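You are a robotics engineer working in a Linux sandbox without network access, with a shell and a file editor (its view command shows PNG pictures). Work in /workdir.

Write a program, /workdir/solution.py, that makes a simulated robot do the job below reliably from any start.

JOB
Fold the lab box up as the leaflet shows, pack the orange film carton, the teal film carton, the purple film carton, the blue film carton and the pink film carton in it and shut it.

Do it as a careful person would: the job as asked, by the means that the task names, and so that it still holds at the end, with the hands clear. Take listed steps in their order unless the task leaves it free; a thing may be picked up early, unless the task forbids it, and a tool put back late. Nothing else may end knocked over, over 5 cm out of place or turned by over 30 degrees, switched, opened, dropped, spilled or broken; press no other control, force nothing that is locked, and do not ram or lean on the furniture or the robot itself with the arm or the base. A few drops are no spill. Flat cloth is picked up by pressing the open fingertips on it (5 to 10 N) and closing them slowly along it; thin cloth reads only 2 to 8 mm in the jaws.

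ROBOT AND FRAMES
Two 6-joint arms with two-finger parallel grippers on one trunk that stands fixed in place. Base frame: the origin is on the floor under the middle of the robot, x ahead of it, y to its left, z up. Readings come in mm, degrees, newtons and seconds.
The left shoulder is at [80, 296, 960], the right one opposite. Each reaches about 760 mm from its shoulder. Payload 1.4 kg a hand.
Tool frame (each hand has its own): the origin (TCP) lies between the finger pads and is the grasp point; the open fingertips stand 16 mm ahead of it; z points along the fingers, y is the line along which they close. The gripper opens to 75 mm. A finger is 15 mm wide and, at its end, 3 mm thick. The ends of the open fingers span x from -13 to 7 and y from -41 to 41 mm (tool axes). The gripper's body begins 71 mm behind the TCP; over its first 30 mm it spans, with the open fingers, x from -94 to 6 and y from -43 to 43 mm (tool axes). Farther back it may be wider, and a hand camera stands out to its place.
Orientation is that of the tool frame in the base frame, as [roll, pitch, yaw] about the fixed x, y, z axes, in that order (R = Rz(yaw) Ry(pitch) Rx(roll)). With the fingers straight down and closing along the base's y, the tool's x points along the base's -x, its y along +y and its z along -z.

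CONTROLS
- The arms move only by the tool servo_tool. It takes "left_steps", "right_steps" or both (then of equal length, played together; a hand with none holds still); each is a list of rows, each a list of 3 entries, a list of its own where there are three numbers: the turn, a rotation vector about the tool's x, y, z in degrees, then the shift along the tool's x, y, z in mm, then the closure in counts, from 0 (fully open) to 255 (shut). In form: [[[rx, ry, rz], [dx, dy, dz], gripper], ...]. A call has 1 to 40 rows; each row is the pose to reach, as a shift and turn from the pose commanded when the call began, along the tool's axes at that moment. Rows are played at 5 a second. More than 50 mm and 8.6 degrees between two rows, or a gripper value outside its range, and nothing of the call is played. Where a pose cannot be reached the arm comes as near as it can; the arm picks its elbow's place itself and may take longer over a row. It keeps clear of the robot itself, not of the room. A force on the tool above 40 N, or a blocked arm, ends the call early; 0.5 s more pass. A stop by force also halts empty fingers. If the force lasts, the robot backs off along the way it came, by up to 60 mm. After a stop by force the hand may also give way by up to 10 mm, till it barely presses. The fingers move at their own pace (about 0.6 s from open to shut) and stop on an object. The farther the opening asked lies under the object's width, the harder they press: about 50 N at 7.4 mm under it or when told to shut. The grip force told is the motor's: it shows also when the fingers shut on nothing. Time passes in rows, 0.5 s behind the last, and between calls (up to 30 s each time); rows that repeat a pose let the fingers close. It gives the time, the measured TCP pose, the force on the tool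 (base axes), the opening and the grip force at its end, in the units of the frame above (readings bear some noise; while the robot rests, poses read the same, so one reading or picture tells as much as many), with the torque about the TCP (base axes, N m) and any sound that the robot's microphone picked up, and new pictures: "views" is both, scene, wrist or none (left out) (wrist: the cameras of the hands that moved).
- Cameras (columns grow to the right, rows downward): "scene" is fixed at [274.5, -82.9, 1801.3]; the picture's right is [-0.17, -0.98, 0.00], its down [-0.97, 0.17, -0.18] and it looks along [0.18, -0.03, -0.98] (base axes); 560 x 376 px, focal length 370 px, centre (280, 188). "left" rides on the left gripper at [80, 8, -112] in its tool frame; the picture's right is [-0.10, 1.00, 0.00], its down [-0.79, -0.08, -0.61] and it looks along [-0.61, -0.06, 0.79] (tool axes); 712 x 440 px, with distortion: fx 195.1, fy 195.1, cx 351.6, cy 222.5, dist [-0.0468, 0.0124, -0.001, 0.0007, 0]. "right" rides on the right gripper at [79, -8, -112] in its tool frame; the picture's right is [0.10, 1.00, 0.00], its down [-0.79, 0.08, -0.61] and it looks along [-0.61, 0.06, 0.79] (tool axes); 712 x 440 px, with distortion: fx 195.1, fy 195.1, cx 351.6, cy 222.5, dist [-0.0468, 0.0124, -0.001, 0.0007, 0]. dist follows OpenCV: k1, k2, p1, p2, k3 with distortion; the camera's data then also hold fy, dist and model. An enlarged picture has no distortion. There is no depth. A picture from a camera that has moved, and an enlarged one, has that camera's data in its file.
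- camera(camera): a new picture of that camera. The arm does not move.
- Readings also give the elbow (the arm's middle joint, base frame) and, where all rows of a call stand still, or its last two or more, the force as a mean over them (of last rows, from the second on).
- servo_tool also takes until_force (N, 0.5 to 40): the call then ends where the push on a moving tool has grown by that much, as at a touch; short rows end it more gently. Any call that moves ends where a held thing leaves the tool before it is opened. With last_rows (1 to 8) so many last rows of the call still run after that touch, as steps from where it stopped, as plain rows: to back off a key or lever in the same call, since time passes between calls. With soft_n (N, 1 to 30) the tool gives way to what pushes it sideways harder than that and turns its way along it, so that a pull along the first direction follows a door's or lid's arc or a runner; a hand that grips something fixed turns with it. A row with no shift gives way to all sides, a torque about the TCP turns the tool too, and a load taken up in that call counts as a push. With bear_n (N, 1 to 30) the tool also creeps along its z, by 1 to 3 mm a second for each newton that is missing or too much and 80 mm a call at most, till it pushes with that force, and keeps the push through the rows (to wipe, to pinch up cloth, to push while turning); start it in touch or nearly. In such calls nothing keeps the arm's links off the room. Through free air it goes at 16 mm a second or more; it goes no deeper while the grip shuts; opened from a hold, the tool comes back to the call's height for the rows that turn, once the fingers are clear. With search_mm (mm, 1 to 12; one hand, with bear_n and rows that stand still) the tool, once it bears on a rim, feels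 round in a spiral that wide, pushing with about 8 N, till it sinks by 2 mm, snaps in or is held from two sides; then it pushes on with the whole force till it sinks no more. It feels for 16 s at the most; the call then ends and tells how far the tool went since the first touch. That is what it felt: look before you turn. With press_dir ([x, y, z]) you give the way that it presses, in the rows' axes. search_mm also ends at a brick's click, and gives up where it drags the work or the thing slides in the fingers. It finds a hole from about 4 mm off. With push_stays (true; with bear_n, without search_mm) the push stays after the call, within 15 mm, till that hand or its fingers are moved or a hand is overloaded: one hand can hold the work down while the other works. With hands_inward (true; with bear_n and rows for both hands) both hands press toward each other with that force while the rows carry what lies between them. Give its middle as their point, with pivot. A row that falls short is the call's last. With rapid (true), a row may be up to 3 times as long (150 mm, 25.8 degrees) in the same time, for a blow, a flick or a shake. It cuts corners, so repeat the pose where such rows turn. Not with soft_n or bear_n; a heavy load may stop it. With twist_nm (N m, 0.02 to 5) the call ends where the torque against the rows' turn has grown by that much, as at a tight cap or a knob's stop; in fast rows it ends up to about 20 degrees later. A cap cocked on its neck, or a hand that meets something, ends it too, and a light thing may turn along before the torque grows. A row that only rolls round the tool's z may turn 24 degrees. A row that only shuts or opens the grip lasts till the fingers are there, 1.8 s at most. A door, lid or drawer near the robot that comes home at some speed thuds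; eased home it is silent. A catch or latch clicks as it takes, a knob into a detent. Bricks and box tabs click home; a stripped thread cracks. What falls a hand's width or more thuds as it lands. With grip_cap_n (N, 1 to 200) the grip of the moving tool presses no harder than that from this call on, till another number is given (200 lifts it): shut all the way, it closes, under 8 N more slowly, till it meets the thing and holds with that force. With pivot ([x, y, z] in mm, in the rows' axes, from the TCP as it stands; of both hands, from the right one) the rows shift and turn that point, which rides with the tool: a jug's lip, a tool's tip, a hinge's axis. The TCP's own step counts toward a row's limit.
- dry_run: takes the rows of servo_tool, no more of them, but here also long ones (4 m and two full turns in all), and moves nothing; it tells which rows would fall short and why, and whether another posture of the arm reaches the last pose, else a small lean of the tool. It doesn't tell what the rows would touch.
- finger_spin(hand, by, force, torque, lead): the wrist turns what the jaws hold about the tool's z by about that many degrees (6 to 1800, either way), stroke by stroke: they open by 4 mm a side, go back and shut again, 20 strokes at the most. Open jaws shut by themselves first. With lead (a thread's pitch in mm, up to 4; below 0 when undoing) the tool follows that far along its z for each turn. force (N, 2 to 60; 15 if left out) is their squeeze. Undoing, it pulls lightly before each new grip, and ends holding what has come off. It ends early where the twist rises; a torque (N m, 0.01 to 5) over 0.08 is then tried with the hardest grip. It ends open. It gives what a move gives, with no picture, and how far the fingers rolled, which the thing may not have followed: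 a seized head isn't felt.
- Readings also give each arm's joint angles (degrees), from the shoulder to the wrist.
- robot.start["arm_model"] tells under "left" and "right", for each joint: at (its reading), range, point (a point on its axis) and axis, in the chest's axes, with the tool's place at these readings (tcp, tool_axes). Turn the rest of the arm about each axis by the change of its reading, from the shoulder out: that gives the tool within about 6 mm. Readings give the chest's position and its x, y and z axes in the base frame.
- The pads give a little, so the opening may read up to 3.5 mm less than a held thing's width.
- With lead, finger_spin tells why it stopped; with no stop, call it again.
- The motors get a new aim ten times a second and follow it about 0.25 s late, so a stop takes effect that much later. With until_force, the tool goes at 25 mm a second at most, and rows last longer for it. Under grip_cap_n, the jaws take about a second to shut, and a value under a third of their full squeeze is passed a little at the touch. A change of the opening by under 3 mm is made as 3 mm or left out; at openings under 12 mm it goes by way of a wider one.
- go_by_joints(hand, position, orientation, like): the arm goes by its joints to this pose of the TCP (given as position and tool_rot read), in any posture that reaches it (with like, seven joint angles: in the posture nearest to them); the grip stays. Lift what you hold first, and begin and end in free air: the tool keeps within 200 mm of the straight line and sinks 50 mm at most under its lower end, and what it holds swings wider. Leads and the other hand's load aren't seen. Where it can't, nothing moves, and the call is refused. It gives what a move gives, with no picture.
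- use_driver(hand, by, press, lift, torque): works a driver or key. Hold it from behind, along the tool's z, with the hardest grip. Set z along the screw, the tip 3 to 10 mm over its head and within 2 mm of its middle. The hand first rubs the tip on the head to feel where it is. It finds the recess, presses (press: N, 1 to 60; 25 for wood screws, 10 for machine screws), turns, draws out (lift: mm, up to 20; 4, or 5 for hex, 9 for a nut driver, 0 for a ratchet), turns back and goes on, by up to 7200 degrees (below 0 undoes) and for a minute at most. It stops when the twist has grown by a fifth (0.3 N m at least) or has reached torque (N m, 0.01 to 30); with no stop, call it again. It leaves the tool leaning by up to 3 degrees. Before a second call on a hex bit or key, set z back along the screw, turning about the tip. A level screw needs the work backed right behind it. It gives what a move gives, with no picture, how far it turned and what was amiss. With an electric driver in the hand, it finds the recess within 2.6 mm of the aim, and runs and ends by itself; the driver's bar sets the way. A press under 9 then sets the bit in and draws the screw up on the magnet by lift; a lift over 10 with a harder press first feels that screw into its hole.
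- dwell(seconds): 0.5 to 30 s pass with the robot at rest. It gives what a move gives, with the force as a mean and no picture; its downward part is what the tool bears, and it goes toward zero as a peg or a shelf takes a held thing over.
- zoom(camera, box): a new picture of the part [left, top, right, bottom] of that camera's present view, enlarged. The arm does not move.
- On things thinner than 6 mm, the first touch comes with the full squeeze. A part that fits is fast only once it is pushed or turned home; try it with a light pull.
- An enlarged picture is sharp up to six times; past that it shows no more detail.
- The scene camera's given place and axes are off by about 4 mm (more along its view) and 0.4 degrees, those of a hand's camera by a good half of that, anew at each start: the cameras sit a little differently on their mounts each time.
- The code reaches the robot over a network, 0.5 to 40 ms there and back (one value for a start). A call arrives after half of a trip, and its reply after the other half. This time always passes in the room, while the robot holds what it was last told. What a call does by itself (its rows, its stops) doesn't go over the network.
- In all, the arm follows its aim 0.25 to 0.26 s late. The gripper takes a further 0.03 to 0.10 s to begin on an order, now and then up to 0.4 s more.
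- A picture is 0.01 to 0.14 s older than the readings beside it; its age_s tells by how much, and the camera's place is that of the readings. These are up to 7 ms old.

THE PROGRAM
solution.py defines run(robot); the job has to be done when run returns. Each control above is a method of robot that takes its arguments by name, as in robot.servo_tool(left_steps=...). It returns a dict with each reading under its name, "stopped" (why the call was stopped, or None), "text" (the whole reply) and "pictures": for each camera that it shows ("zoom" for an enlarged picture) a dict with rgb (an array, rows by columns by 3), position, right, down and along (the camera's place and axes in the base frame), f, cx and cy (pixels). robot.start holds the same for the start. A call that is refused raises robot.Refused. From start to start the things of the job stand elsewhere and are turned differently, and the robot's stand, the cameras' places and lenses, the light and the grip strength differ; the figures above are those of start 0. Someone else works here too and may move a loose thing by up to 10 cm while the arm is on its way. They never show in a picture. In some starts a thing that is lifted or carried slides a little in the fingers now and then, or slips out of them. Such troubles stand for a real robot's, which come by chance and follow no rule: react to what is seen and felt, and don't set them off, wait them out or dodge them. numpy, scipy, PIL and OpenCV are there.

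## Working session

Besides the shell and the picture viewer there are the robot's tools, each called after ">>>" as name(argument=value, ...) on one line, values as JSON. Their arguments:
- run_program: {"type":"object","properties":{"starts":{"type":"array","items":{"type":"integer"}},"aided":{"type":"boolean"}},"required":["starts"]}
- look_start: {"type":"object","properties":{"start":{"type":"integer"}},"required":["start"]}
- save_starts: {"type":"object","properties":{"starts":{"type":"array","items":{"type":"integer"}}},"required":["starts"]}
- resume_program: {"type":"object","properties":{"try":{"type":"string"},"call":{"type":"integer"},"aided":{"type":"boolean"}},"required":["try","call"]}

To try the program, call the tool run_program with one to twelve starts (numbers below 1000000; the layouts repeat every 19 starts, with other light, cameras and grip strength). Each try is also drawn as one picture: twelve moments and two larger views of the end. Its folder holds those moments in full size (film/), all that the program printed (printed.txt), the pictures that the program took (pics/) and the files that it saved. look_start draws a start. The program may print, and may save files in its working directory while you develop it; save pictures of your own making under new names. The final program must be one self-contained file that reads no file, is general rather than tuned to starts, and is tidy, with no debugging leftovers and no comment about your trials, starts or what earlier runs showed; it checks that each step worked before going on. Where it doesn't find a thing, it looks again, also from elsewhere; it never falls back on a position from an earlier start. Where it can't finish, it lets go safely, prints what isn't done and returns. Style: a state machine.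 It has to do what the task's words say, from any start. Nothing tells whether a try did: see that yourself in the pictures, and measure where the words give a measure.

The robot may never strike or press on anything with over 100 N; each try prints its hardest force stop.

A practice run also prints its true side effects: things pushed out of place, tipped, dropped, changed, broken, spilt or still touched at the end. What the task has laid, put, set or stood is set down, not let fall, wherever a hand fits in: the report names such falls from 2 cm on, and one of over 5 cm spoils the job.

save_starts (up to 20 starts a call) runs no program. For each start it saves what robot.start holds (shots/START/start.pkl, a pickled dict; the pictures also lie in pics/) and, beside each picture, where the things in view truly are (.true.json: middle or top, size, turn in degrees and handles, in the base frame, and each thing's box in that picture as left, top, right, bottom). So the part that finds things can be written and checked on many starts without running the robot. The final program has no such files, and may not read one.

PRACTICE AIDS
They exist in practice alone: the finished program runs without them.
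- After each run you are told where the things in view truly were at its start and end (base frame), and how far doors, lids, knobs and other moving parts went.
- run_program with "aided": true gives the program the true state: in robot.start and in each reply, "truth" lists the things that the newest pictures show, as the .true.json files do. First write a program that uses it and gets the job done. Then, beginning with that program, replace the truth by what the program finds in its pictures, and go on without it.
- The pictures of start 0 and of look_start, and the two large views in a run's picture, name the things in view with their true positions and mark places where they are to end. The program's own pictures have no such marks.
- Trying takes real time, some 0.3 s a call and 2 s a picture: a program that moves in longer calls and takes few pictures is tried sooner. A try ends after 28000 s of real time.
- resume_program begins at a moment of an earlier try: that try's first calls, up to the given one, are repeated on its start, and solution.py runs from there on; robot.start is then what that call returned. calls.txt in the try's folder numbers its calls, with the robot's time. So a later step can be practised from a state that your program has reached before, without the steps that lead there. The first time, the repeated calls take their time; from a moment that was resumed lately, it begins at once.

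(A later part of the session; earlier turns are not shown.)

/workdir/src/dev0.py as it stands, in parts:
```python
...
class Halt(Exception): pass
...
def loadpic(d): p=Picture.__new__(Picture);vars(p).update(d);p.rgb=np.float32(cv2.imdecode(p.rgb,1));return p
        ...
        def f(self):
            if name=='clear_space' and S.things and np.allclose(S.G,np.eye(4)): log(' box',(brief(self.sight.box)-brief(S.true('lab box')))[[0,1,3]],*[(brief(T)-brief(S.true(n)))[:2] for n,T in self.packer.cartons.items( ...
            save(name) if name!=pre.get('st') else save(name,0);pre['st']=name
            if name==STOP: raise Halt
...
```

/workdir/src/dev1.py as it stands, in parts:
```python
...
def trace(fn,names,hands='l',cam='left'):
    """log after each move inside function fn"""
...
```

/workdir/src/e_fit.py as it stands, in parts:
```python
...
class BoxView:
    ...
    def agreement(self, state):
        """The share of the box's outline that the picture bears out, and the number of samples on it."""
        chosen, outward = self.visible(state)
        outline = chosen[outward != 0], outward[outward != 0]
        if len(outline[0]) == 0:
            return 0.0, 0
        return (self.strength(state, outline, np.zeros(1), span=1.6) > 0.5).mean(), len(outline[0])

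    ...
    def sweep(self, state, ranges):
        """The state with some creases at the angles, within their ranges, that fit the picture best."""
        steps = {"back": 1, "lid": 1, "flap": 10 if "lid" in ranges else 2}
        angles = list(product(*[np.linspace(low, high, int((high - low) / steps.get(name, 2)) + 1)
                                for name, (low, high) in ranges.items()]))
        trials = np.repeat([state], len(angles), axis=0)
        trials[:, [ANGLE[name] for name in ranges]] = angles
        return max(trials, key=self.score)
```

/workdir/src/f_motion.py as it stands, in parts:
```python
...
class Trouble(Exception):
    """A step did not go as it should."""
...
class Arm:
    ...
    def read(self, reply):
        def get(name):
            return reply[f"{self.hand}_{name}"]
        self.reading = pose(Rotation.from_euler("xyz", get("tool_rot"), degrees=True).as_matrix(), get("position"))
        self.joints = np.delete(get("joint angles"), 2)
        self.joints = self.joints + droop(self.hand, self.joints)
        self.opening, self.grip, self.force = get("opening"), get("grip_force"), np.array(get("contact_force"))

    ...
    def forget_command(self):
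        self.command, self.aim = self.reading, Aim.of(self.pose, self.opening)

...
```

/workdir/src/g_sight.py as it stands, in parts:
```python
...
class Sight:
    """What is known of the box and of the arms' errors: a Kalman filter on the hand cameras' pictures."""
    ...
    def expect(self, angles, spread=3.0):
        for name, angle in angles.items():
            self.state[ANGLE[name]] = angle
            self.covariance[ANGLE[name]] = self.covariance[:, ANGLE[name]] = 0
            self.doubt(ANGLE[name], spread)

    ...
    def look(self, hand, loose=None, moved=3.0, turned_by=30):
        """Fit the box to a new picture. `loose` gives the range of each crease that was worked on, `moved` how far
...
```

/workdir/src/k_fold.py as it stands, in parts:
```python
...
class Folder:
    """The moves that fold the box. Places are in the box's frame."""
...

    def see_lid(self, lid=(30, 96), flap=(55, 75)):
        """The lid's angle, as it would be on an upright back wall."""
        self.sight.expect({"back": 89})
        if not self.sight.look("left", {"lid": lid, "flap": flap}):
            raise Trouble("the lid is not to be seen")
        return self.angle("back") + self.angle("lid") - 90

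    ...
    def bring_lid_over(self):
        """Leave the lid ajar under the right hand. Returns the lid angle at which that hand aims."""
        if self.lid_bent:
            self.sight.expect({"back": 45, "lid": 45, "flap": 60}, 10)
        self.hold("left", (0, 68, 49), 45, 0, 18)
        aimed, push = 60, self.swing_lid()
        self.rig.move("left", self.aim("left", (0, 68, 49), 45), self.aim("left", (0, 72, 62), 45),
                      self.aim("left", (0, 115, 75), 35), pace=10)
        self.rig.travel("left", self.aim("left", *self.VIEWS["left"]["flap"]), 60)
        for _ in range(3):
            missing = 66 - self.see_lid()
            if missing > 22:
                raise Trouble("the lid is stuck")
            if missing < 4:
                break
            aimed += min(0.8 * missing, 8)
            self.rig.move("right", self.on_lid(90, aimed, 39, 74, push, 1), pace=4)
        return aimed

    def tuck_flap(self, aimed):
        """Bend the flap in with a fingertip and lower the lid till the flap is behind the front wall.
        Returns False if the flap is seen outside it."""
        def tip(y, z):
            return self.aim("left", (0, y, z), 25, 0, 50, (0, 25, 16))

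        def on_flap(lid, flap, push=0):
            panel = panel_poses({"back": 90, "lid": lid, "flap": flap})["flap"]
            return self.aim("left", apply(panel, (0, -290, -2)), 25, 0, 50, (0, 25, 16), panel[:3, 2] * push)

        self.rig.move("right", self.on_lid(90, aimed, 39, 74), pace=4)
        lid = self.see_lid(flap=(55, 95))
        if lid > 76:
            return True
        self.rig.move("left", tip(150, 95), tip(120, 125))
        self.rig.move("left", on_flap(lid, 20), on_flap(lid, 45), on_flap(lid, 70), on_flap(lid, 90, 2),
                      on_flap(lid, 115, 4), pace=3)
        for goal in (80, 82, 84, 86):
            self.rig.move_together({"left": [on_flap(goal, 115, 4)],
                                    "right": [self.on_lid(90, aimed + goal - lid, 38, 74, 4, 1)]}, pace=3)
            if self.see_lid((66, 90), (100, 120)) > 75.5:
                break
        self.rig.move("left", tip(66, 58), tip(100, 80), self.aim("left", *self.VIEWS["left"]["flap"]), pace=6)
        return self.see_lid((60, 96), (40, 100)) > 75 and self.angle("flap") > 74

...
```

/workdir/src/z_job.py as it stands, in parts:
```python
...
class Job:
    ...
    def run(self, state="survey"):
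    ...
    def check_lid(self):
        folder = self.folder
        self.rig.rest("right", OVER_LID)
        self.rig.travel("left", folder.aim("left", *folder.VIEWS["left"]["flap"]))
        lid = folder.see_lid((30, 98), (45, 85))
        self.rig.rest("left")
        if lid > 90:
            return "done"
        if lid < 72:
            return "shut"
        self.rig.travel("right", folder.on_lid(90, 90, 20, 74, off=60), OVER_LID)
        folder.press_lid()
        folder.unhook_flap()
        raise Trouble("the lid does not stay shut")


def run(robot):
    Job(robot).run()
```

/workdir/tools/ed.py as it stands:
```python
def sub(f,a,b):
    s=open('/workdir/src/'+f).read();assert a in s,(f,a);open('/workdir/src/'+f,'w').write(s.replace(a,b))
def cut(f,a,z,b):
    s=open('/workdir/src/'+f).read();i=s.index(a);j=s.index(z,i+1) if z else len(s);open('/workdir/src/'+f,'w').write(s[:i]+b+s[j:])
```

```bash
cd /workdir && python3 - <<'E'
exec(open('/workdir/tools/ed.py').read())
sub('e_fit.py','''steps = {"back": 1, "lid": 1, "flap": 10 if "lid" in ranges else 2}''','''steps = {"lid": 1, "back": 6, "flap": 10} if "lid" in ranges else {"back": 1}''')
cut('k_fold.py','    def see_lid(self','''            raise Trouble("the lid is not to be seen")''','''    def see_lid(self, **ranges):
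        """The lid's angle, as it would be on an upright back wall."""
        self.sight.expect({"back": 88})
        if not self.sight.look("left", ranges):
''')
sub('k_fold.py','66 - self.see_lid()','66 - self.see_lid(lid=(30, 85), flap=(55, 75))')
sub('k_fold.py','self.see_lid(flap=(55, 95))','self.see_lid(lid=(45, 96), flap=(55, 95))')
sub('k_fold.py','self.see_lid((66, 90), (100, 120)) > 75.5','self.see_lid(lid=(66, 90), flap=(100, 120)) > 76')
sub('k_fold.py','self.see_lid((60, 96), (40, 100))','self.see_lid(lid=(60, 96), flap=(40, 100))')
sub('z_job.py','''        lid = folder.see_lid((30, 98), (45, 85))
''','''        self.sight.expect({"flap": 55})
        lid = folder.see_lid(back=(34, 88), lid=(35, 98))
        if lid > 72:
            lid = folder.see_lid(lid=(70, 98), flap=(45, 85))
''')
E
cat > /tmp/t.py <<'E'
exec(open('/workdir/tools/env.py').read())
import types,time,glob
NS=types.SimpleNamespace
L=['runs/131_start102/look_925.pkl','runs/127_start102/look_873.pkl','runs/127_start102/look_896.pkl','runs/128_start102/look_899.pkl']+[sorted(glob.glob(d+'/look_*'),key=lambda f:int(f.split('_')[-1][:-4]))[-1] for d in glob.glob('runs/11[47]_*')]
for a in L:
    d=pickle.load(open(a,'rb'));p=loadpic(d['p'])
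    rig=NS(arms={h:NS(joints=q,opening=o,mount=d['mount']) for h,(q,o) in d['postures'].items()},picture=lambda h:p)
    s=Sight(rig);s.state,s.covariance,s.postures=d['prior'],d['cov'],d['old'];f=Folder(rig,s);t=time.time();s.expect({'flap':55})
    l=f.see_lid(back=(34,88),lid=(35,98));g=s.last[0].agreement(s.state)[0]
    print(a[5:-4],'%.1f %.2f'%(l,g),'%.1f'%f.see_lid(lid=(70,98),flap=(45,85)) if l>72 else '','true',round(d['ang']['back']+d['ang']['lid']-90,1),'%.2f'%s.last[0].agreement(s.state)[0],'%.0fs'%(time.time()-t))
E
python3 /tmp/t.py
```

```text
131_start102/look_925 91.8 1.00 92.9 true 92.6 1.00 9s
127_start102/look_873 85.0 0.80 84.2 true 83.6 1.00 10s
127_start102/look_896 15.9 1.00  true 15.5 1.00 6s
128_start102/look_899 16.0 1.00  true 15.5 1.00 6s
117_start108/look_851 92.3 1.00 92.9 true 92.6 1.00 7s
114_start11/look_1024 92.2 1.00 92.6 true 92.6 1.00 7s
114_start18/look_848 89.4 0.97 90.4 true 92.6 0.99 7s
114_start14/look_876 90.6 1.00 90.5 true 92.6 0.99 7s
117_start111/look_826 92.2 1.00 92.7 true 92.6 1.00 7s
114_start12/look_948 90.9 1.00 93.1 true 92.6 1.00 6s
117_start102/look_875 89.1 0.96 93.7 true 92.6 1.00 6s
114_start19/look_879 92.7 1.00 92.2 true 92.7 1.00 6s
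117_start105/look_977 89.1 0.96 90.1 true 92.2 0.99 7s
114_start15/look_858 91.9 1.00 92.9 true 92.6 1.00 7s
114_start1/look_880 90.6 1.00 93.5 true 92.6 1.00 7s
114_start17/look_1003 92.1 1.00 92.6 true 92.6 1.00 7s
```

```bash
cd /workdir && sed -i 's/        if lid > 90:/        if lid > 88.5:/' src/z_job.py && cat > src/x2.py <<'E'
def go(tag):
    for a in JOB.rig.arms.values(): a.forget_command()
    JOB.folder.lid_bent=True
    trace('swing_lid',['back','lid','flap','near side','far side','far wing'],'')
    JOB.run(tag)
E
./mk 'FROM="117_start102@867";FATAL=True;VERB=1' x2
```

```text
(no output)
```

>>> resume_program(try="116_start102", call=845, aided=true)

```text
start 102: the program ran to its end; ended at 1988 s after 48 calls; force stops 0; side effects: none; picture: runs/132_start102/film.png
truly, at the start (base frame, mm): lab box middle [327.0, 110.0, 741.0], turned -168.0 degrees; orange film carton middle [585.0, 394.0, 754.0], turned 154.0 degrees; lab box inside top [327.0, 109.0, 743.0], turned -168.0 degrees; teal film carton middle [626.0, 60.0, 754.0], turned -79.0 degrees; purple film carton middle [541.0, 175.0, 754.0], turned 90.0 degrees; blue film carton middle [546.0, 16.0, 758.0], turned -84.0 degrees; pink film carton middle [519.0, 98.0, 758.0], turned 169.0 degrees; lab box wall top middle [299.0, 236.0, 741.0], turned to -0.0 degrees (shut 90.0, open 0.0); lab box inner wall middle [293.0, 262.0, 741.0], turned to 0.0 degrees (shut 90.0, open 0.0); lab box front wall middle [305.0, 209.0, 741.0], turned to -0.0 degrees (shut 90.0, open 0.0); lab box left front ear middle [408.0, 233.0, 741.0], turned to -0.0 degrees (shut 90.0, open 0.0); lab box right front ear middle [202.0, 188.0, 741.0], turned to -0.0 degrees (shut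 90.0, open 0.0); lab box left side middle [430.0, 133.0, 741.0], turned to 0.0 degrees (shut 90.0, open 0.0); lab box right side middle [224.0, 88.0, 741.0], turned to 0.0 degrees (shut 90.0, open 0.0); lab box lid flap middle [388.0, -170.0, 741.0], turned to 0.0 degrees (shut 90.0, open 0.0); lab box back wall middle [348.0, 12.0, 741.0], turned to -0.0 degrees (shut 90.0, open 0.0)
truly, at the end (base frame, mm): lab box middle [353.0, 27.0, 741.0], turned -179.0 degrees; lab box inside top [353.0, 25.0, 743.0], turned -179.0 degrees; lab box wall top middle [352.0, 100.0, 789.0], turned to 91.8 degrees (shut 90.0, open 0.0); lab box front wall middle [351.0, 104.0, 766.0], turned to 89.4 degrees (shut 90.0, open 0.0); lab box inner wall middle [352.0, 96.0, 766.0], turned to 87.4 degrees (shut 90.0, open 0.0); lab box back wall middle [355.0, -51.0, 766.0], turned to 87.5 degrees (shut 90.0, open 0.0); lab box lid middle [353.0, 20.0, 787.0], turned to 94.7 degrees (shut 90.0, open 0.0); lab box right side middle [271.0, 25.0, 766.0], turned to 89.7 degrees (shut 90.0, open 0.0); lab box right lid wing middle [276.0, 21.0, 768.0], turned to 89.5 degrees (shut 90.0, open 0.0); yellow-dotted cap middle [365.0, 575.0, 746.0], turned 90.0 degrees; lab box left side middle [435.0, 28.0, 766.0], turned to 89.7 degrees (shut 90.0, open 0.0); blue-dotted cap middle [460.0, 575.0, 746.0], turned 90.0 degrees; green-dotted cap middle [270.0, 635.0, 746.0], turned 90.0 degrees; white-taped lens middle [465.0, 665.0, 776.0], turned -95.0 degrees
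truly, parts that move: lab box wall top turns from 90 (shut) to 0 (open) degrees: -0 at the start, -0 to 92.2 on the way, 91.8 at the end; lab box inner wall turns from 90 (shut) to 0 (open) degrees: 0 at the start, 0 to 87.4 on the way, 87.4 at the end; lab box front wall turns from 90 (shut) to 0 (open) degrees: -0 at the start, -0 to 90.4 on the way, 89.4 at the end; lab box left front ear turns from 90 (shut) to 0 (open) degrees: -0 at the start, -0 to -0 on the way, -0 at the end; lab box right front ear turns from 90 (shut) to 0 (open) degrees: -0 at the start, -0 to 89.9 on the way, 89.6 at the end; lab box left side turns from 90 (shut) to 0 (open) degrees: 0 at the start, 0 to 89.7 on the way, 89.7 at the end; lab box right side turns from 90 (shut) to 0 (open) degrees: 0 at the start, 0 to 89.7 on the way, 89.7 at the end; lab box lid flap turns from 90 (shut) to 0 (open) degrees: 0 at the start, 0 to 111 on the way, 85 at the end
The box is folded, packed and shut.
```

```bash
cd /workdir && cat runs/132*/log.txt | tr -s ' ' | cut -c1-150 | head -40
```

```text
# check_lid 868 t=1878
 look 873 l 0.95 192 back 50/? lid 53/52
# shut 875 t=1894
 look 878 l 0.99 207 
 884 [52, 52, None, 90, 90, None] [352 24 1]
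 887 [82, 64, 55, None, None, 89] [352 29 1]
 look 891 l 0.96 155 lid 60/64 flap 57/?
 look 893 l 0.94 141 lid 69/71 flap 54/55
 look 895 l 0.96 141 lid 68/71 flap 58/55
 look 899 l 1.00 92 lid 82/82 flap 110/105
 look 901 l 1.00 108 lid 84/85 flap 67/91
 look 903 l 1.00 115 lid 84/85 flap 74/91
# check_lid 906 t=1971
 look 911 l 1.00 113 back 85/88 lid 98/95
 look 912 l 1.00 113 lid 95/95 flap 69/?
END 915 t=1988 rim 92 inner 87 front 89 FFE 90 NFE 90 FS 90 NS 90 flap 85 back 88 NW 90 FBE 89 NBE 90 FW 88 lid 95
```

```bash
cd /workdir && ./mk 'FATAL=False' && cat sm lg
```

```text
#!/usr/bin/env python3
# ./sm [NNN] : very short summary
import sys,glob,re,os,collections
os.chdir('/workdir');n=sys.argv[1] if len(sys.argv)>1 else sorted(os.listdir('runs'))[-1][:3]
for d in sorted(glob.glob('runs/%s*'%n)):
    o=[];c=collections.Counter();stroke=0
    def flush():
        o.extend('%s%s'%(k,'x%d'%v if v>1 else '') for k,v in c.items());c.clear()
    for l in open(d+'/log.txt'):
        w=l.split()
        if not w: continue
        last=w[-1].split('>')[-1] if w[-1].split('>')[-1] not in('persist','travel','wait','set_jaws') or '>' not in w[-1] else '>'.join(w[-1].split('>')[-2:]).replace('>persist','')
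        if w[0]=='#': flush();o.append('#%s@%s'%(w[1].replace('fold_','').split('_')[0],w[2]))
        elif w[0]=='TROUBLE': flush();o.append('TROUBLE@%s(%s %s)'%(w[1],'' if 'stopped' in l else ' '.join(w[2:-1])[:32],last))
        elif w[0]=='CRASH': o.append(l)
        elif w[0]=='END': flush();a=dict(zip(w[3::2],w[4::2]));o.append('END@%s %s'%(w[1],' '.join(k+a[k] for k in('lid','rim') if k in a)))
        elif w[0]=='TEXT':
            k='F'+re.search(r'at (\d+) N',l)[1] if 'passed its limit' in l else 'BLOCK' if 'blocked' in l else 'MEET' if 'would meet' in l else 'reach' if 'out of reach' in l else 'LEFT' if 'left the tool' in l else ''.join(w[3:-1])[:14]
            if not(k=='LEFT' and last=='stroke'): c[k+':'+last]+=1
        elif w[0]=='look':
            if 'NO' in w: c['NO']+=1
            for k,a,b in re.findall(r'(\w+) (-?\d+)/(-?\d+)',l):
                if abs(int(a)-int(b))>9 and not(k[-1]=='E' and int(b)<0) and k not in('flap',): c['~'+k]+=1
        elif w[0] in('pick','drag'): c[w[0]]+=1
        elif w[0]=='put': c['put'+w[2][0]]+=1
        elif w[:2]==['->','no']: c['no']+=1
    s=' '.join(o);print(d[5:].replace('start',''),s if len(s)<900 else s[:600]+' … '+s[-280:])
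#!/usr/bin/env python3
# ./lg [NNN|NNN_startK] [maxchars] [from-state]
import sys,glob,re,os,collections
os.chdir('/workdir');n=sys.argv[1] if len(sys.argv)>1 and sys.argv[1]!='.' else sorted(os.listdir('runs'))[-1][:3]
cap=int(sys.argv[2]) if len(sys.argv)>2 else 1100
for d in sorted(glob.glob('runs/%s*'%n)):
    if '_' in n and not d.endswith(n): continue
    if not os.path.exists(d+'/log.txt'): print('==',d,'no log');continue
    o='';cnt=collections.Counter();on=len(sys.argv)<4;seen=collections.Counter()
    for l in open(d+'/log.txt'):
        l=re.sub(r'\s+',' ',l.strip()).replace('[ ','[');m=re.match(r'look \d+ . (0\.9\d|1\.00) \d+ ([A-Za-z].*)',l)
        if l.startswith('#'):
            if cnt: o+=' {'+', '.join('%s x%d'%kv for kv in cnt.items())+'}'
            cnt.clear();seen.clear()
            on=on or sys.argv[3] in l
        if not on: cnt.clear();continue
        l=l.replace('go>','').replace('the held thing left the tool; CPM','LEFT').replace('stopped in row','row')
        l=l.replace('; the commanded pose is now the measured one','').replace('; CPM','').replace('(the readings are from after the stop)','').replace('the force on the tool passed its limit','FORCE').replace(' hand)',')')
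        if l.startswith('TROUBLE') and 'row' in l: o+=' TROUBLE';continue
        if l.startswith('TIGHT'): cnt['TIGHT '+'/'.join(re.findall(r"'(\w+)'",l))+' '+l.split()[-1].split('>')[-1]]+=1
        elif 'out of reach' in l and l.startswith('TEXT'): cnt[('MEET ' if 'meet' in l else 'reach ')+l.split()[-1].split('>')[-1]]+=1
        elif m:
            bad=[x for x in re.findall(r'(\w+) (-?\d+)/(-?\d+|\?)',m[2]) if x[2]!='?' and abs(int(x[1])-int(x[2]))>5]
            o+=' '+(m[2] if bad or cap>3000 else '.')+(';' if bad or cap>3000 else '')
        elif re.match('(lay|ear) ',l): o+=' >'+l.split()[2]
        elif l.startswith('pick'): o+=' '+l.replace('cost ','c').replace(' 740','').replace('pick ','')+';'
        elif l.startswith('#'): o+='\n'+re.sub(r' t=\d+','',l)
        else:
            k=l.split()[0];seen[k]+=1
            if k=='look' and seen[k]>3 and cap<=3000: cnt['look']+=1
            else: o+=(' ' if l.startswith('->') else '\n')+l
    if cnt: o+=' {'+', '.join('%s x%d'%kv for kv in cnt.items())+'}'
    if len(o)>cap: o=o[:cap*2//5]+' …… '+o[-cap*3//5:]
    print('== '+d[5:]+o)
```

>>> run_program(starts=[200,201,202,203,204,205,206,207,208,209,210,211], aided=true)

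```text
start 200: the program ran to its end; ended at 2279 s after 1094 calls; force stops 1, the hardest at 40 N; side effects: none; picture: runs/133_start200/film.png
truly, at the start (base frame, mm): lab box middle [353.0, 98.0, 741.0], turned 151.0 degrees; orange film carton middle [599.0, 272.0, 754.0], turned -149.0 degrees; lab box inside top [352.0, 96.0, 743.0], turned 151.0 degrees; teal film carton middle [549.0, 80.0, 754.0], turned 125.0 degrees; purple film carton middle [490.0, -67.0, 754.0], turned 142.0 degrees; blue film carton middle [481.0, -166.0, 758.0], turned 169.0 degrees; pink film carton middle [554.0, -253.0, 758.0], turned 166.0 degrees; lab box front wall middle [402.0, 186.0, 741.0], turned to -0.0 degrees (shut 90.0, open 0.0); lab box wall top middle [415.0, 210.0, 741.0], turned to -0.0 degrees (shut 90.0, open 0.0); lab box right front ear middle [310.0, 238.0, 741.0], turned to -0.0 degrees (shut 90.0, open 0.0); lab box right side middle [261.0, 149.0, 741.0], turned to 0.0 degrees (shut 90.0, open 0.0); lab box inner wall middle [428.0, 234.0, 741.0], turned to 0.0 degrees (shut 90.0, open 0.0); lab box left front ear middle [495.0, 137.0, 741.0], turned to -0.0 degrees (shut 90.0, open 0.0); lab box left side middle [446.0, 47.0, 741.0], turned to -0.0 degrees (shut 90.0, open 0.0); lab box back wall middle [305.0, 9.0, 741.0], turned to -0.0 degrees (shut 90.0, open 0.0); lab box right back ear middle [212.0, 61.0, 741.0], turned to 0.0 degrees (shut 90.0, open 0.0)
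truly, at the end (base frame, mm): lab box middle [346.0, 22.0, 741.0], turned -180.0 degrees; lab box inside top [346.0, 20.0, 743.0], turned -180.0 degrees; lab box wall top middle [346.0, 95.0, 789.0], turned to 93.3 degrees (shut 90.0, open 0.0); yellow-dotted cap middle [315.0, 475.0, 746.0], turned 90.0 degrees; lab box front wall middle [346.0, 99.0, 766.0], turned to 89.4 degrees (shut 90.0, open 0.0); lab box right front ear middle [294.0, 95.0, 766.0], turned to 89.6 degrees (shut 90.0, open 0.0); lab box inner wall middle [346.0, 91.0, 765.0], turned to 85.9 degrees (shut 90.0, open 0.0); blue-dotted cap middle [410.0, 475.0, 746.0], turned 90.0 degrees; lab box back wall middle [346.0, -56.0, 766.0], turned to 87.5 degrees (shut 90.0, open 0.0); green-taped lens middle [315.0, 565.0, 773.0], turned -105.0 degrees; lab box left back ear middle [401.0, -52.0, 766.0], turned to 89.6 degrees (shut 90.0, open 0.0); green-dotted cap middle [220.0, 535.0, 746.0], turned 90.0 degrees; white-taped lens middle [415.0, 565.0, 776.0], turned -95.0 degrees; lab box lid middle [346.0, 15.0, 787.0], turned to 94.3 degrees (shut 90.0, open 0.0); lab box right side middle [265.0, 22.0, 766.0], turned to 89.7 degrees (shut 90.0, open 0.0); lab box right lid wing middle [269.0, 17.0, 769.0], turned to 90.2 degrees (shut 90.0, open 0.0)
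truly, parts that move: lab box front wall turns from 90 (shut) to 0 (open) degrees: -0 at the start, -0.1 to 90.6 on the way, 89.4 at the end; lab box wall top turns from 90 (shut) to 0 (open) degrees: -0 at the start, -0 to 97.5 on the way, 93.3 at the end; lab box right front ear turns from 90 (shut) to 0 (open) degrees: -0 at the start, -27.9 to 144.9 on the way, 89.6 at the end; lab box right side turns from 90 (shut) to 0 (open) degrees: 0 at the start, 0 to 146.5 on the way, 89.7 at the end; lab box inner wall turns from 90 (shut) to 0 (open) degrees: 0 at the start, 0 to 110.7 on the way, 85.9 at the end; lab box left front ear turns from 90 (shut) to 0 (open) degrees: -0 at the start, -27.9 to 138.2 on the way, 89.6 at the end; lab box left side turns from 90 (shut) to 0 (open) degrees: -0 at the start, -0 to 146.7 on the way, 89.7 at the end; lab box back wall turns from 90 (shut) to 0 (open) degrees: -0 at the start, -0.1 to 90.5 on the way, 87.5 at the end
The box is folded, packed and shut.

start 201: the program ran to its end; ended at 2136 s after 1003 calls; force stops 0; side effects: none; picture: runs/133_start201/film.png
truly, at the start (base frame, mm): lab box middle [339.0, 134.0, 741.0], turned 163.0 degrees; orange film carton middle [676.0, 296.0, 754.0], turned -43.0 degrees; lab box inside top [338.0, 133.0, 743.0], turned 163.0 degrees; teal film carton middle [559.0, 257.0, 754.0], turned -35.0 degrees; purple film carton middle [563.0, 91.0, 754.0], turned 139.0 degrees; blue film carton middle [486.0, -100.0, 758.0], turned -145.0 degrees; pink film carton middle [454.0, -192.0, 758.0], turned 140.0 degrees; lab box front wall middle [368.0, 231.0, 741.0], turned to -0.0 degrees (shut 90.0, open 0.0); lab box wall top middle [376.0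, 257.0, 741.0], turned to -0.0 degrees (shut 90.0, open 0.0); lab box right front ear middle [268.0, 263.0, 741.0], turned to -0.0 degrees (shut 90.0, open 0.0); lab box inner wall middle [384.0, 282.0, 741.0], turned to 0.0 degrees (shut 90.0, open 0.0); lab box right side middle [238.0, 165.0, 741.0], turned to -0.0 degrees (shut 90.0, open 0.0); lab box left front ear middle [470.0, 201.0, 741.0], turned to -0.0 degrees (shut 90.0, open 0.0); lab box left side middle [440.0, 103.0, 741.0], turned to -0.0 degrees (shut 90.0, open 0.0); lab box back wall middle [309.0, 38.0, 741.0], turned to -0.0 degrees (shut 90.0, open 0.0); lab box right back ear middle [208.0, 69.0, 741.0], turned to 0.0 degrees (shut 90.0, open 0.0)
truly, at the end (base frame, mm): lab box middle [349.0, 22.0, 741.0], turned -178.0 degrees; lab box inside top [349.0, 20.0, 743.0], turned -178.0 degrees; lab box wall top middle [346.0, 95.0, 789.0], turned to 93.4 degrees (shut 90.0, open 0.0); lab box front wall middle [346.0, 99.0, 766.0], turned to 89.4 degrees (shut 90.0, open 0.0); lab box inner wall middle [346.0, 92.0, 765.0], turned to 85.7 degrees (shut 90.0, open 0.0); yellow-dotted cap middle [315.0, 525.0, 746.0], turned 90.0 degrees; lab box back wall middle [352.0, -56.0, 766.0], turned to 87.5 degrees (shut 90.0, open 0.0); blue-dotted cap middle [410.0, 525.0, 746.0], turned 90.0 degrees; lab box left back ear middle [406.0, -49.0, 766.0], turned to 89.8 degrees (shut 90.0, open 0.0); lab box lid middle [349.0, 15.0, 787.0], turned to 94.4 degrees (shut 90.0, open 0.0); lab box right side middle [267.0, 19.0, 766.0], turned to 89.7 degrees (shut 90.0, open 0.0); lab box right lid wing middle [272.0, 14.0, 769.0], turned to 90.1 degrees (shut 90.0, open 0.0); lab box left side middle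 [431.0, 25.0, 766.0], turned to 89.7 degrees (shut 90.0, open 0.0)
truly, parts that move: lab box front wall turns from 90 (shut) to 0 (open) degrees: -0 at the start, -0.1 to 90.6 on the way, 89.4 at the end; lab box wall top turns from 90 (shut) to 0 (open) degrees: -0 at the start, -0.4 to 97.8 on the way, 93.4 at the end; lab box right front ear turns from 90 (shut) to 0 (open) degrees: -0 at the start, -19.6 to 148.7 on the way, 89.6 at the end; lab box inner wall turns from 90 (shut) to 0 (open) degrees: 0 at the start, 0 to 110.3 on the way, 85.7 at the end; lab box right side turns from 90 (shut) to 0 (open) degrees: -0 at the start, -0 to 143.1 on the way, 89.7 at the end; lab box left front ear turns from 90 (shut) to 0 (open) degrees: -0 at the start, -27.9 to 144.9 on the way, 89.6 at the end; lab box left side turns from 90 (shut) to 0 (open) degrees: -0 at the start, -0 to 146.5 on the way, 89.7 at the end; lab box back wall turns from 90 (shut) to 0 (open) degrees: -0 at the start, -1.1 to 90.5 on the way, 87.5 at the end
The box is folded, packed and shut.

start 202: the program ran to its end; ended at 1877 s after 865 calls; force stops 0; side effects: none; picture: runs/133_start202/film.png
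truly, at the start (base frame, mm): lab box middle [414.0, -12.0, 741.0], turned 174.0 degrees; orange film carton middle [643.0, 249.0, 754.0], turned 26.0 degrees; lab box inside top [414.0, -14.0, 743.0], turned 174.0 degrees; teal film carton middle [616.0, -1.0, 754.0], turned 43.0 degrees; purple film carton middle [565.0, 201.0, 754.0], turned -82.0 degrees; blue film carton middle [587.0, 91.0, 758.0], turned -44.0 degrees; pink film carton middle [645.0, -113.0, 758.0], turned -165.0 degrees; lab box right back ear middle [298.0, -100.0, 741.0], turned to 0.0 degrees (shut 90.0, open 0.0); lab box back wall middle [403.0, -113.0, 741.0], turned to -0.0 degrees (shut 90.0, open 0.0); lab box right front ear middle [320.0, 101.0, 741.0], turned to -0.0 degrees (shut 90.0, open 0.0); lab box right lid wing middle [297.0, -200.0, 741.0], turned to 0.0 degrees (shut 90.0, open 0.0); lab box inner wall middle [431.0, 142.0, 741.0], turned to 0.0 degrees (shut 90.0, open 0.0); lab box right side middle [309.0, -1.0, 741.0], turned to 0.0 degrees (shut 90.0, open 0.0); lab box wall top middle [428.0, 115.0, 741.0], turned to -0.0 degrees (shut 90.0, open 0.0); lab box lid middle [392.0, -207.0, 741.0], turned to 0.0 degrees (shut 90.0, open 0.0); lab box front wall middle [425.0, 88.0, 741.0], turned to -0.0 degrees (shut 90.0, open 0.0)
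truly, at the end (base frame, mm): lab box middle [346.0, 30.0, 741.0], turned 179.0 degrees; lab box inside top [346.0, 29.0, 743.0], turned 179.0 degrees; lab box wall top middle [347.0, 104.0, 790.0], turned to 87.9 degrees (shut 90.0, open 0.0); lab box front wall middle [347.0, 107.0, 766.0], turned to 89.4 degrees (shut 90.0, open 0.0); lab box right front ear middle [294.0, 104.0, 766.0], turned to 89.6 degrees (shut 90.0, open 0.0); lab box inner wall middle [347.0, 100.0, 766.0], turned to 91.3 degrees (shut 90.0, open 0.0); yellow-dotted cap middle [415.0, 475.0, 746.0], turned 90.0 degrees; green-dotted cap middle [320.0, 535.0, 746.0], turned 90.0 degrees; lab box back wall middle [345.0, -47.0, 766.0], turned to 87.5 degrees (shut 90.0, open 0.0); lab box lid middle [346.0, 23.0, 787.0], turned to 94.2 degrees (shut 90.0, open 0.0); lab box left back ear middle [399.0, -44.0, 766.0], turned to 89.4 degrees (shut 90.0, open 0.0); blue-dotted cap middle [510.0, 475.0, 746.0], turned 90.0 degrees; lab box right side middle [264.0, 31.0, 766.0], turned to 89.6 degrees (shut 90.0, open 0.0); lab box right lid wing middle [268.0, 27.0, 769.0], turned to 89.2 degrees (shut 90.0, open 0.0); green-taped lens middle [415.0, 565.0, 773.0], turned -105.0 degrees; lab box left side middle [427.0, 29.0, 766.0], turned to 89.6 degrees (shut 90.0, open 0.0)
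truly, parts that move: lab box right back ear turns from 90 (shut) to 0 (open) degrees: 0 at the start, -25.9 to 144.1 on the way, 89.4 at the end; lab box back wall turns from 90 (shut) to 0 (open) degrees: -0 at the start, -1.2 to 90.5 on the way, 87.5 at the end; lab box right front ear turns from 90 (shut) to 0 (open) degrees: -0 at the start, -25.9 to 146.1 on the way, 89.6 at the end; lab box right lid wing turns from 90 (shut) to 0 (open) degrees: 0 at the start, 0 to 158.9 on the way, 89.2 at the end; lab box inner wall turns from 90 (shut) to 0 (open) degrees: 0 at the start, 0 to 138.8 on the way, 91.3 at the end; lab box right side turns from 90 (shut) to 0 (open) degrees: 0 at the start, 0 to 145.4 on the way, 89.6 at the end; lab box wall top turns from 90 (shut) to 0 (open) degrees: -0 at the start, -0.4 to 88.5 on the way, 87.9 at the end; lab box lid turns from 90 (shut) to 0 (open) degrees: 0 at the start, -22.9 to 94.2 on the way, 94.2 at the end
The box is folded, packed and shut.

start 203: the program ran to its end; ended at 2007 s after 938 calls; force stops 0; side effects: none; picture: runs/133_start203/film.png
truly, at the start (base frame, mm): lab box middle [344.0, 214.0, 741.0], turned -173.0 degrees; orange film carton middle [551.0, 400.0, 754.0], turned 104.0 degrees; lab box inside top [344.0, 212.0, 743.0], turned -173.0 degrees; teal film carton middle [559.0, 214.0, 754.0], turned -109.0 degrees; purple film carton middle [533.0, -38.0, 754.0], turned 22.0 degrees; blue film carton middle [426.0, -185.0, 758.0], turned 164.0 degrees; pink film carton middle [520.0, -145.0, 758.0], turned 70.0 degrees; lab box right side middle [239.0, 200.0, 741.0], turned to -0.0 degrees (shut 90.0, open 0.0); lab box front wall middle [331.0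, 314.0, 741.0], turned to -0.0 degrees (shut 90.0, open 0.0); lab box back wall middle [357.0, 114.0, 741.0], turned to -0.0 degrees (shut 90.0, open 0.0); lab box wall top middle [327.0, 341.0, 741.0], turned to -0.0 degrees (shut 90.0, open 0.0); lab box left side middle [449.0, 227.0, 741.0], turned to -0.0 degrees (shut 90.0, open 0.0); lab box right front ear middle [226.0, 302.0, 741.0], turned to -0.0 degrees (shut 90.0, open 0.0); lab box right back ear middle [252.0, 101.0, 741.0], turned to 0.0 degrees (shut 90.0, open 0.0); lab box inner wall middle [324.0, 368.0, 741.0], turned to 0.0 degrees (shut 90.0, open 0.0); lab box left front ear middle [435.0, 329.0, 741.0], turned to -0.0 degrees (shut 90.0, open 0.0)
truly, at the end (base frame, mm): lab box middle [347.0, 22.0, 741.0], turned -179.0 degrees; lab box wall top middle [345.0, 96.0, 789.0], turned to 93.3 degrees (shut 90.0, open 0.0); lab box front wall middle [345.0, 99.0, 766.0], turned to 89.4 degrees (shut 90.0, open 0.0); lab box inner wall middle [345.0, 92.0, 765.0], turned to 85.9 degrees (shut 90.0, open 0.0); yellow-dotted cap middle [315.0, 525.0, 746.0], turned 90.0 degrees; lab box back wall middle [349.0, -55.0, 766.0], turned to 87.5 degrees (shut 90.0, open 0.0); blue-dotted cap middle [410.0, 525.0, 746.0], turned 90.0 degrees; lab box left back ear middle [403.0, -50.0, 765.0], turned to 89.4 degrees (shut 90.0, open 0.0); lab box lid middle [347.0, 15.0, 786.0], turned to 95.1 degrees (shut 90.0, open 0.0); lab box right side middle [265.0, 20.0, 766.0], turned to 89.8 degrees (shut 90.0, open 0.0); lab box right lid wing middle [270.0, 16.0, 768.0], turned to 89.6 degrees (shut 90.0, open 0.0); lab box left side middle [428.0, 24.0, 766.0], turned to 90.0 degrees (shut 90.0, open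 0.0); lab box left lid wing middle [425.0, 19.0, 768.0], turned to 87.9 degrees (shut 90.0, open 0.0); green-taped lens middle [315.0, 615.0, 773.0], turned -105.0 degrees; green-dotted cap middle [220.0, 585.0, 746.0], turned 90.0 degrees; white-taped lens middle [415.0, 615.0, 776.0], turned -95.0 degrees
truly, parts that move: lab box right side turns from 90 (shut) to 0 (open) degrees: -0 at the start, -0 to 145.6 on the way, 89.8 at the end; lab box front wall turns from 90 (shut) to 0 (open) degrees: -0 at the start, -0.1 to 90.6 on the way, 89.4 at the end; lab box back wall turns from 90 (shut) to 0 (open) degrees: -0 at the start, -0.1 to 90.5 on the way, 87.5 at the end; lab box wall top turns from 90 (shut) to 0 (open) degrees: -0 at the start, -0.4 to 95 on the way, 93.3 at the end; lab box left side turns from 90 (shut) to 0 (open) degrees: -0 at the start, -0 to 150.9 on the way, 90 at the end; lab box right front ear turns from 90 (shut) to 0 (open) degrees: -0 at the start, -26.5 to 143.2 on the way, 89.6 at the end; lab box right back ear turns from 90 (shut) to 0 (open) degrees: 0 at the start, -26.5 to 151 on the way, 89.4 at the end; lab box inner wall turns from 90 (shut) to 0 (open) degrees: 0 at the start, 0 to 138.5 on the way, 85.9 at the end
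The box is folded, packed and shut.

start 204: the program ran to its end; ended at 1997 s after 907 calls; force stops 0; side effects: none; picture: runs/133_start204/film.png
truly, at the start (base frame, mm): lab box middle [308.0, 26.0, 741.0], turned 161.0 degrees; orange film carton middle [526.0, 178.0, 754.0], turned 161.0 degrees; lab box inside top [307.0, 24.0, 743.0], turned 161.0 degrees; teal film carton middle [524.0, -42.0, 754.0], turned -97.0 degrees; purple film carton middle [462.0, 332.0, 754.0], turned 165.0 degrees; blue film carton middle [510.0, -135.0, 758.0], turned 142.0 degrees; pink film carton middle [597.0, -271.0, 758.0], turned 32.0 degrees; lab box front wall middle [340.0, 121.0, 741.0], turned to -0.0 degrees (shut 90.0, open 0.0); lab box wall top middle [349.0, 147.0, 741.0], turned to -0.0 degrees (shut 90.0, open 0.0); lab box right front ear middle [241.0, 157.0, 741.0], turned to -0.0 degrees (shut 90.0, open 0.0); lab box inner wall middle [358.0, 173.0, 741.0], turned to 0.0 degrees (shut 90.0, open 0.0); lab box right side middle [208.0, 60.0, 741.0], turned to 0.0 degrees (shut 90.0, open 0.0); lab box left front ear middle [441.0, 89.0, 741.0], turned to -0.0 degrees (shut 90.0, open 0.0); lab box left side middle [408.0, -8.0, 741.0], turned to -0.0 degrees (shut 90.0, open 0.0); lab box back wall middle [276.0, -70.0, 741.0], turned to -0.0 degrees (shut 90.0, open 0.0); lab box right back ear middle [176.0, -35.0, 741.0], turned to 0.0 degrees (shut 90.0, open 0.0)
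truly, at the end (base frame, mm): lab box middle [346.0, 23.0, 741.0], turned -179.0 degrees; lab box inside top [346.0, 21.0, 743.0], turned -179.0 degrees; lab box wall top middle [345.0, 96.0, 790.0], turned to 90.0 degrees (shut 90.0, open 0.0); yellow-dotted cap middle [315.0, 475.0, 746.0], turned 90.0 degrees; lab box front wall middle [345.0, 100.0, 766.0], turned to 89.4 degrees (shut 90.0, open 0.0); lab box inner wall middle [345.0, 93.0, 766.0], turned to 89.1 degrees (shut 90.0, open 0.0); blue-dotted cap middle [410.0, 475.0, 746.0], turned 90.0 degrees; lab box back wall middle [348.0, -55.0, 766.0], turned to 87.5 degrees (shut 90.0, open 0.0); green-taped lens middle [315.0, 565.0, 773.0], turned -105.0 degrees; lab box left back ear middle [402.0, -49.0, 766.0], turned to 89.9 degrees (shut 90.0, open 0.0); lab box lid middle [347.0, 16.0, 787.0], turned to 94.4 degrees (shut 90.0, open 0.0); white-taped lens middle [415.0, 565.0, 776.0], turned -95.0 degrees; lab box right side middle [265.0, 22.0, 766.0], turned to 89.7 degrees (shut 90.0, open 0.0); lab box right lid wing middle [269.0, 17.0, 769.0], turned to 89.4 degrees (shut 90.0, open 0.0); lab box left side middle [428.0, 24.0, 766.0], turned to 89.7 degrees (shut 90.0, open 0.0); white-dotted cap middle [500.0, 610.0, 746.0], turned 90.0 degrees
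truly, parts that move: lab box front wall turns from 90 (shut) to 0 (open) degrees: -0 at the start, -0.1 to 90.6 on the way, 89.4 at the end; lab box wall top turns from 90 (shut) to 0 (open) degrees: -0 at the start, -0.4 to 91.5 on the way, 90 at the end; lab box right front ear turns from 90 (shut) to 0 (open) degrees: -0 at the start, -25.9 to 143.7 on the way, 89.6 at the end; lab box inner wall turns from 90 (shut) to 0 (open) degrees: 0 at the start, 0 to 127.4 on the way, 89.1 at the end; lab box right side turns from 90 (shut) to 0 (open) degrees: 0 at the start, 0 to 145.4 on the way, 89.7 at the end; lab box left front ear turns from 90 (shut) to 0 (open) degrees: -0 at the start, -35.8 to 138.6 on the way, 89.6 at the end; lab box left side turns from 90 (shut) to 0 (open) degrees: -0 at the start, -0 to 148.6 on the way, 89.7 at the end; lab box back wall turns from 90 (shut) to 0 (open) degrees: -0 at the start, -5 to 90.5 on the way, 87.5 at the end
The box is folded, packed and shut.

start 205: the program ran to its end; ended at 1109 s after 783 calls; force stops 0; side effects: none; picture: runs/133_start205/film.png
truly, at the start (base frame, mm): lab box middle [301.0, 6.0, 741.0], turned -167.0 degrees; orange film carton middle [490.0, 275.0, 754.0], turned -97.0 degrees; lab box inside top [301.0, 5.0, 743.0], turned -167.0 degrees; teal film carton middle [542.0, 130.0, 754.0], turned -90.0 degrees; purple film carton middle [508.0, -42.0, 754.0], turned -28.0 degrees; blue film carton middle [536.0, -143.0, 758.0], turned -37.0 degrees; pink film carton middle [593.0, -268.0, 758.0], turned 38.0 degrees; lab box lid middle [345.0, -185.0, 741.0], turned to 0.0 degrees (shut 90.0, open 0.0); lab box left front ear middle [381.0, 130.0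, 741.0], turned to -0.0 degrees (shut 90.0, open 0.0); lab box back wall middle [323.0, -92.0, 741.0], turned to -0.0 degrees (shut 90.0, open 0.0); lab box left lid wing middle [438.0, -166.0, 741.0], turned to 0.0 degrees (shut 90.0, open 0.0); lab box wall top middle [272.0, 131.0, 741.0], turned to -0.0 degrees (shut 90.0, open 0.0); lab box inner wall middle [266.0, 158.0, 741.0], turned to 0.0 degrees (shut 90.0, open 0.0); lab box lid flap middle [365.0, -273.0, 741.0], turned to 0.0 degrees (shut 90.0, open 0.0); lab box right lid wing middle [252.0, -209.0, 741.0], turned to 0.0 degrees (shut 90.0, open 0.0); lab box front wall middle [278.0, 105.0, 741.0], turned to -0.0 degrees (shut 90.0, open 0.0)
truly, at the end (base frame, mm): lab box middle [301.0, 6.0, 741.0], turned -167.0 degrees; orange film carton middle [490.0, 275.0, 754.0], turned -97.0 degrees; lab box inside top [301.0, 5.0, 743.0], turned -167.0 degrees; teal film carton middle [447.0, 321.0, 754.0], turned 90.0 degrees; purple film carton middle [545.0, 178.0, 754.0], turned -91.0 degrees; blue film carton middle [549.0, -159.0, 758.0], turned -90.0 degrees; pink film carton middle [593.0, -268.0, 758.0], turned 38.0 degrees; lab box left back ear middle [426.0, -68.0, 741.0], turned to 0.0 degrees (shut 90.0, open 0.0); lab box left side middle [404.0, 30.0, 741.0], turned to -0.0 degrees (shut 90.0, open 0.0); lab box back wall middle [323.0, -92.0, 741.0], turned to -0.0 degrees (shut 90.0, open 0.0); lab box left lid wing middle [438.0, -166.0, 741.0], turned to 0.0 degrees (shut 90.0, open 0.0); lab box lid middle [345.0, -185.0, 741.0], turned to 0.0 degrees (shut 90.0, open 0.0); lab box inner wall middle [266.0, 158.0, 741.0], turned to 0.0 degrees (shut 90.0, open 0.0); lab box wall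 top middle [272.0, 131.0, 741.0], turned to -0.0 degrees (shut 90.0, open 0.0); lab box left front ear middle [381.0, 130.0, 741.0], turned to -0.0 degrees (shut 90.0, open 0.0); blue-dotted cap middle [410.0, 475.0, 746.0], turned 90.0 degrees
truly, parts that move: lab box lid turns from 90 (shut) to 0 (open) degrees: 0 at the start, 0 to 0 on the way, 0 at the end; lab box left front ear turns from 90 (shut) to 0 (open) degrees: -0 at the start, -0 to -0 on the way, -0 at the end; lab box back wall turns from 90 (shut) to 0 (open) degrees: -0 at the start, -0 to -0 on the way, -0 at the end; lab box left lid wing turns from 90 (shut) to 0 (open) degrees: 0 at the start, 0 to 0 on the way, 0 at the end; lab box wall top turns from 90 (shut) to 0 (open) degrees: -0 at the start, -0 to -0 on the way, -0 at the end; lab box inner wall turns from 90 (shut) to 0 (open) degrees: 0 at the start, 0 to 0 on the way, 0 at the end; lab box lid flap turns from 90 (shut) to 0 (open) degrees: 0 at the start, 0 to 0 on the way, 0 at the end; lab box right lid wing turns from 90 (shut) to 0 (open) degrees: 0 at the start, 0 to 0 on the way, 0 at the end

start 206: the program ran to its end; ended at 1848 s after 827 calls; force stops 0; side effects: none; picture: runs/133_start206/film.png
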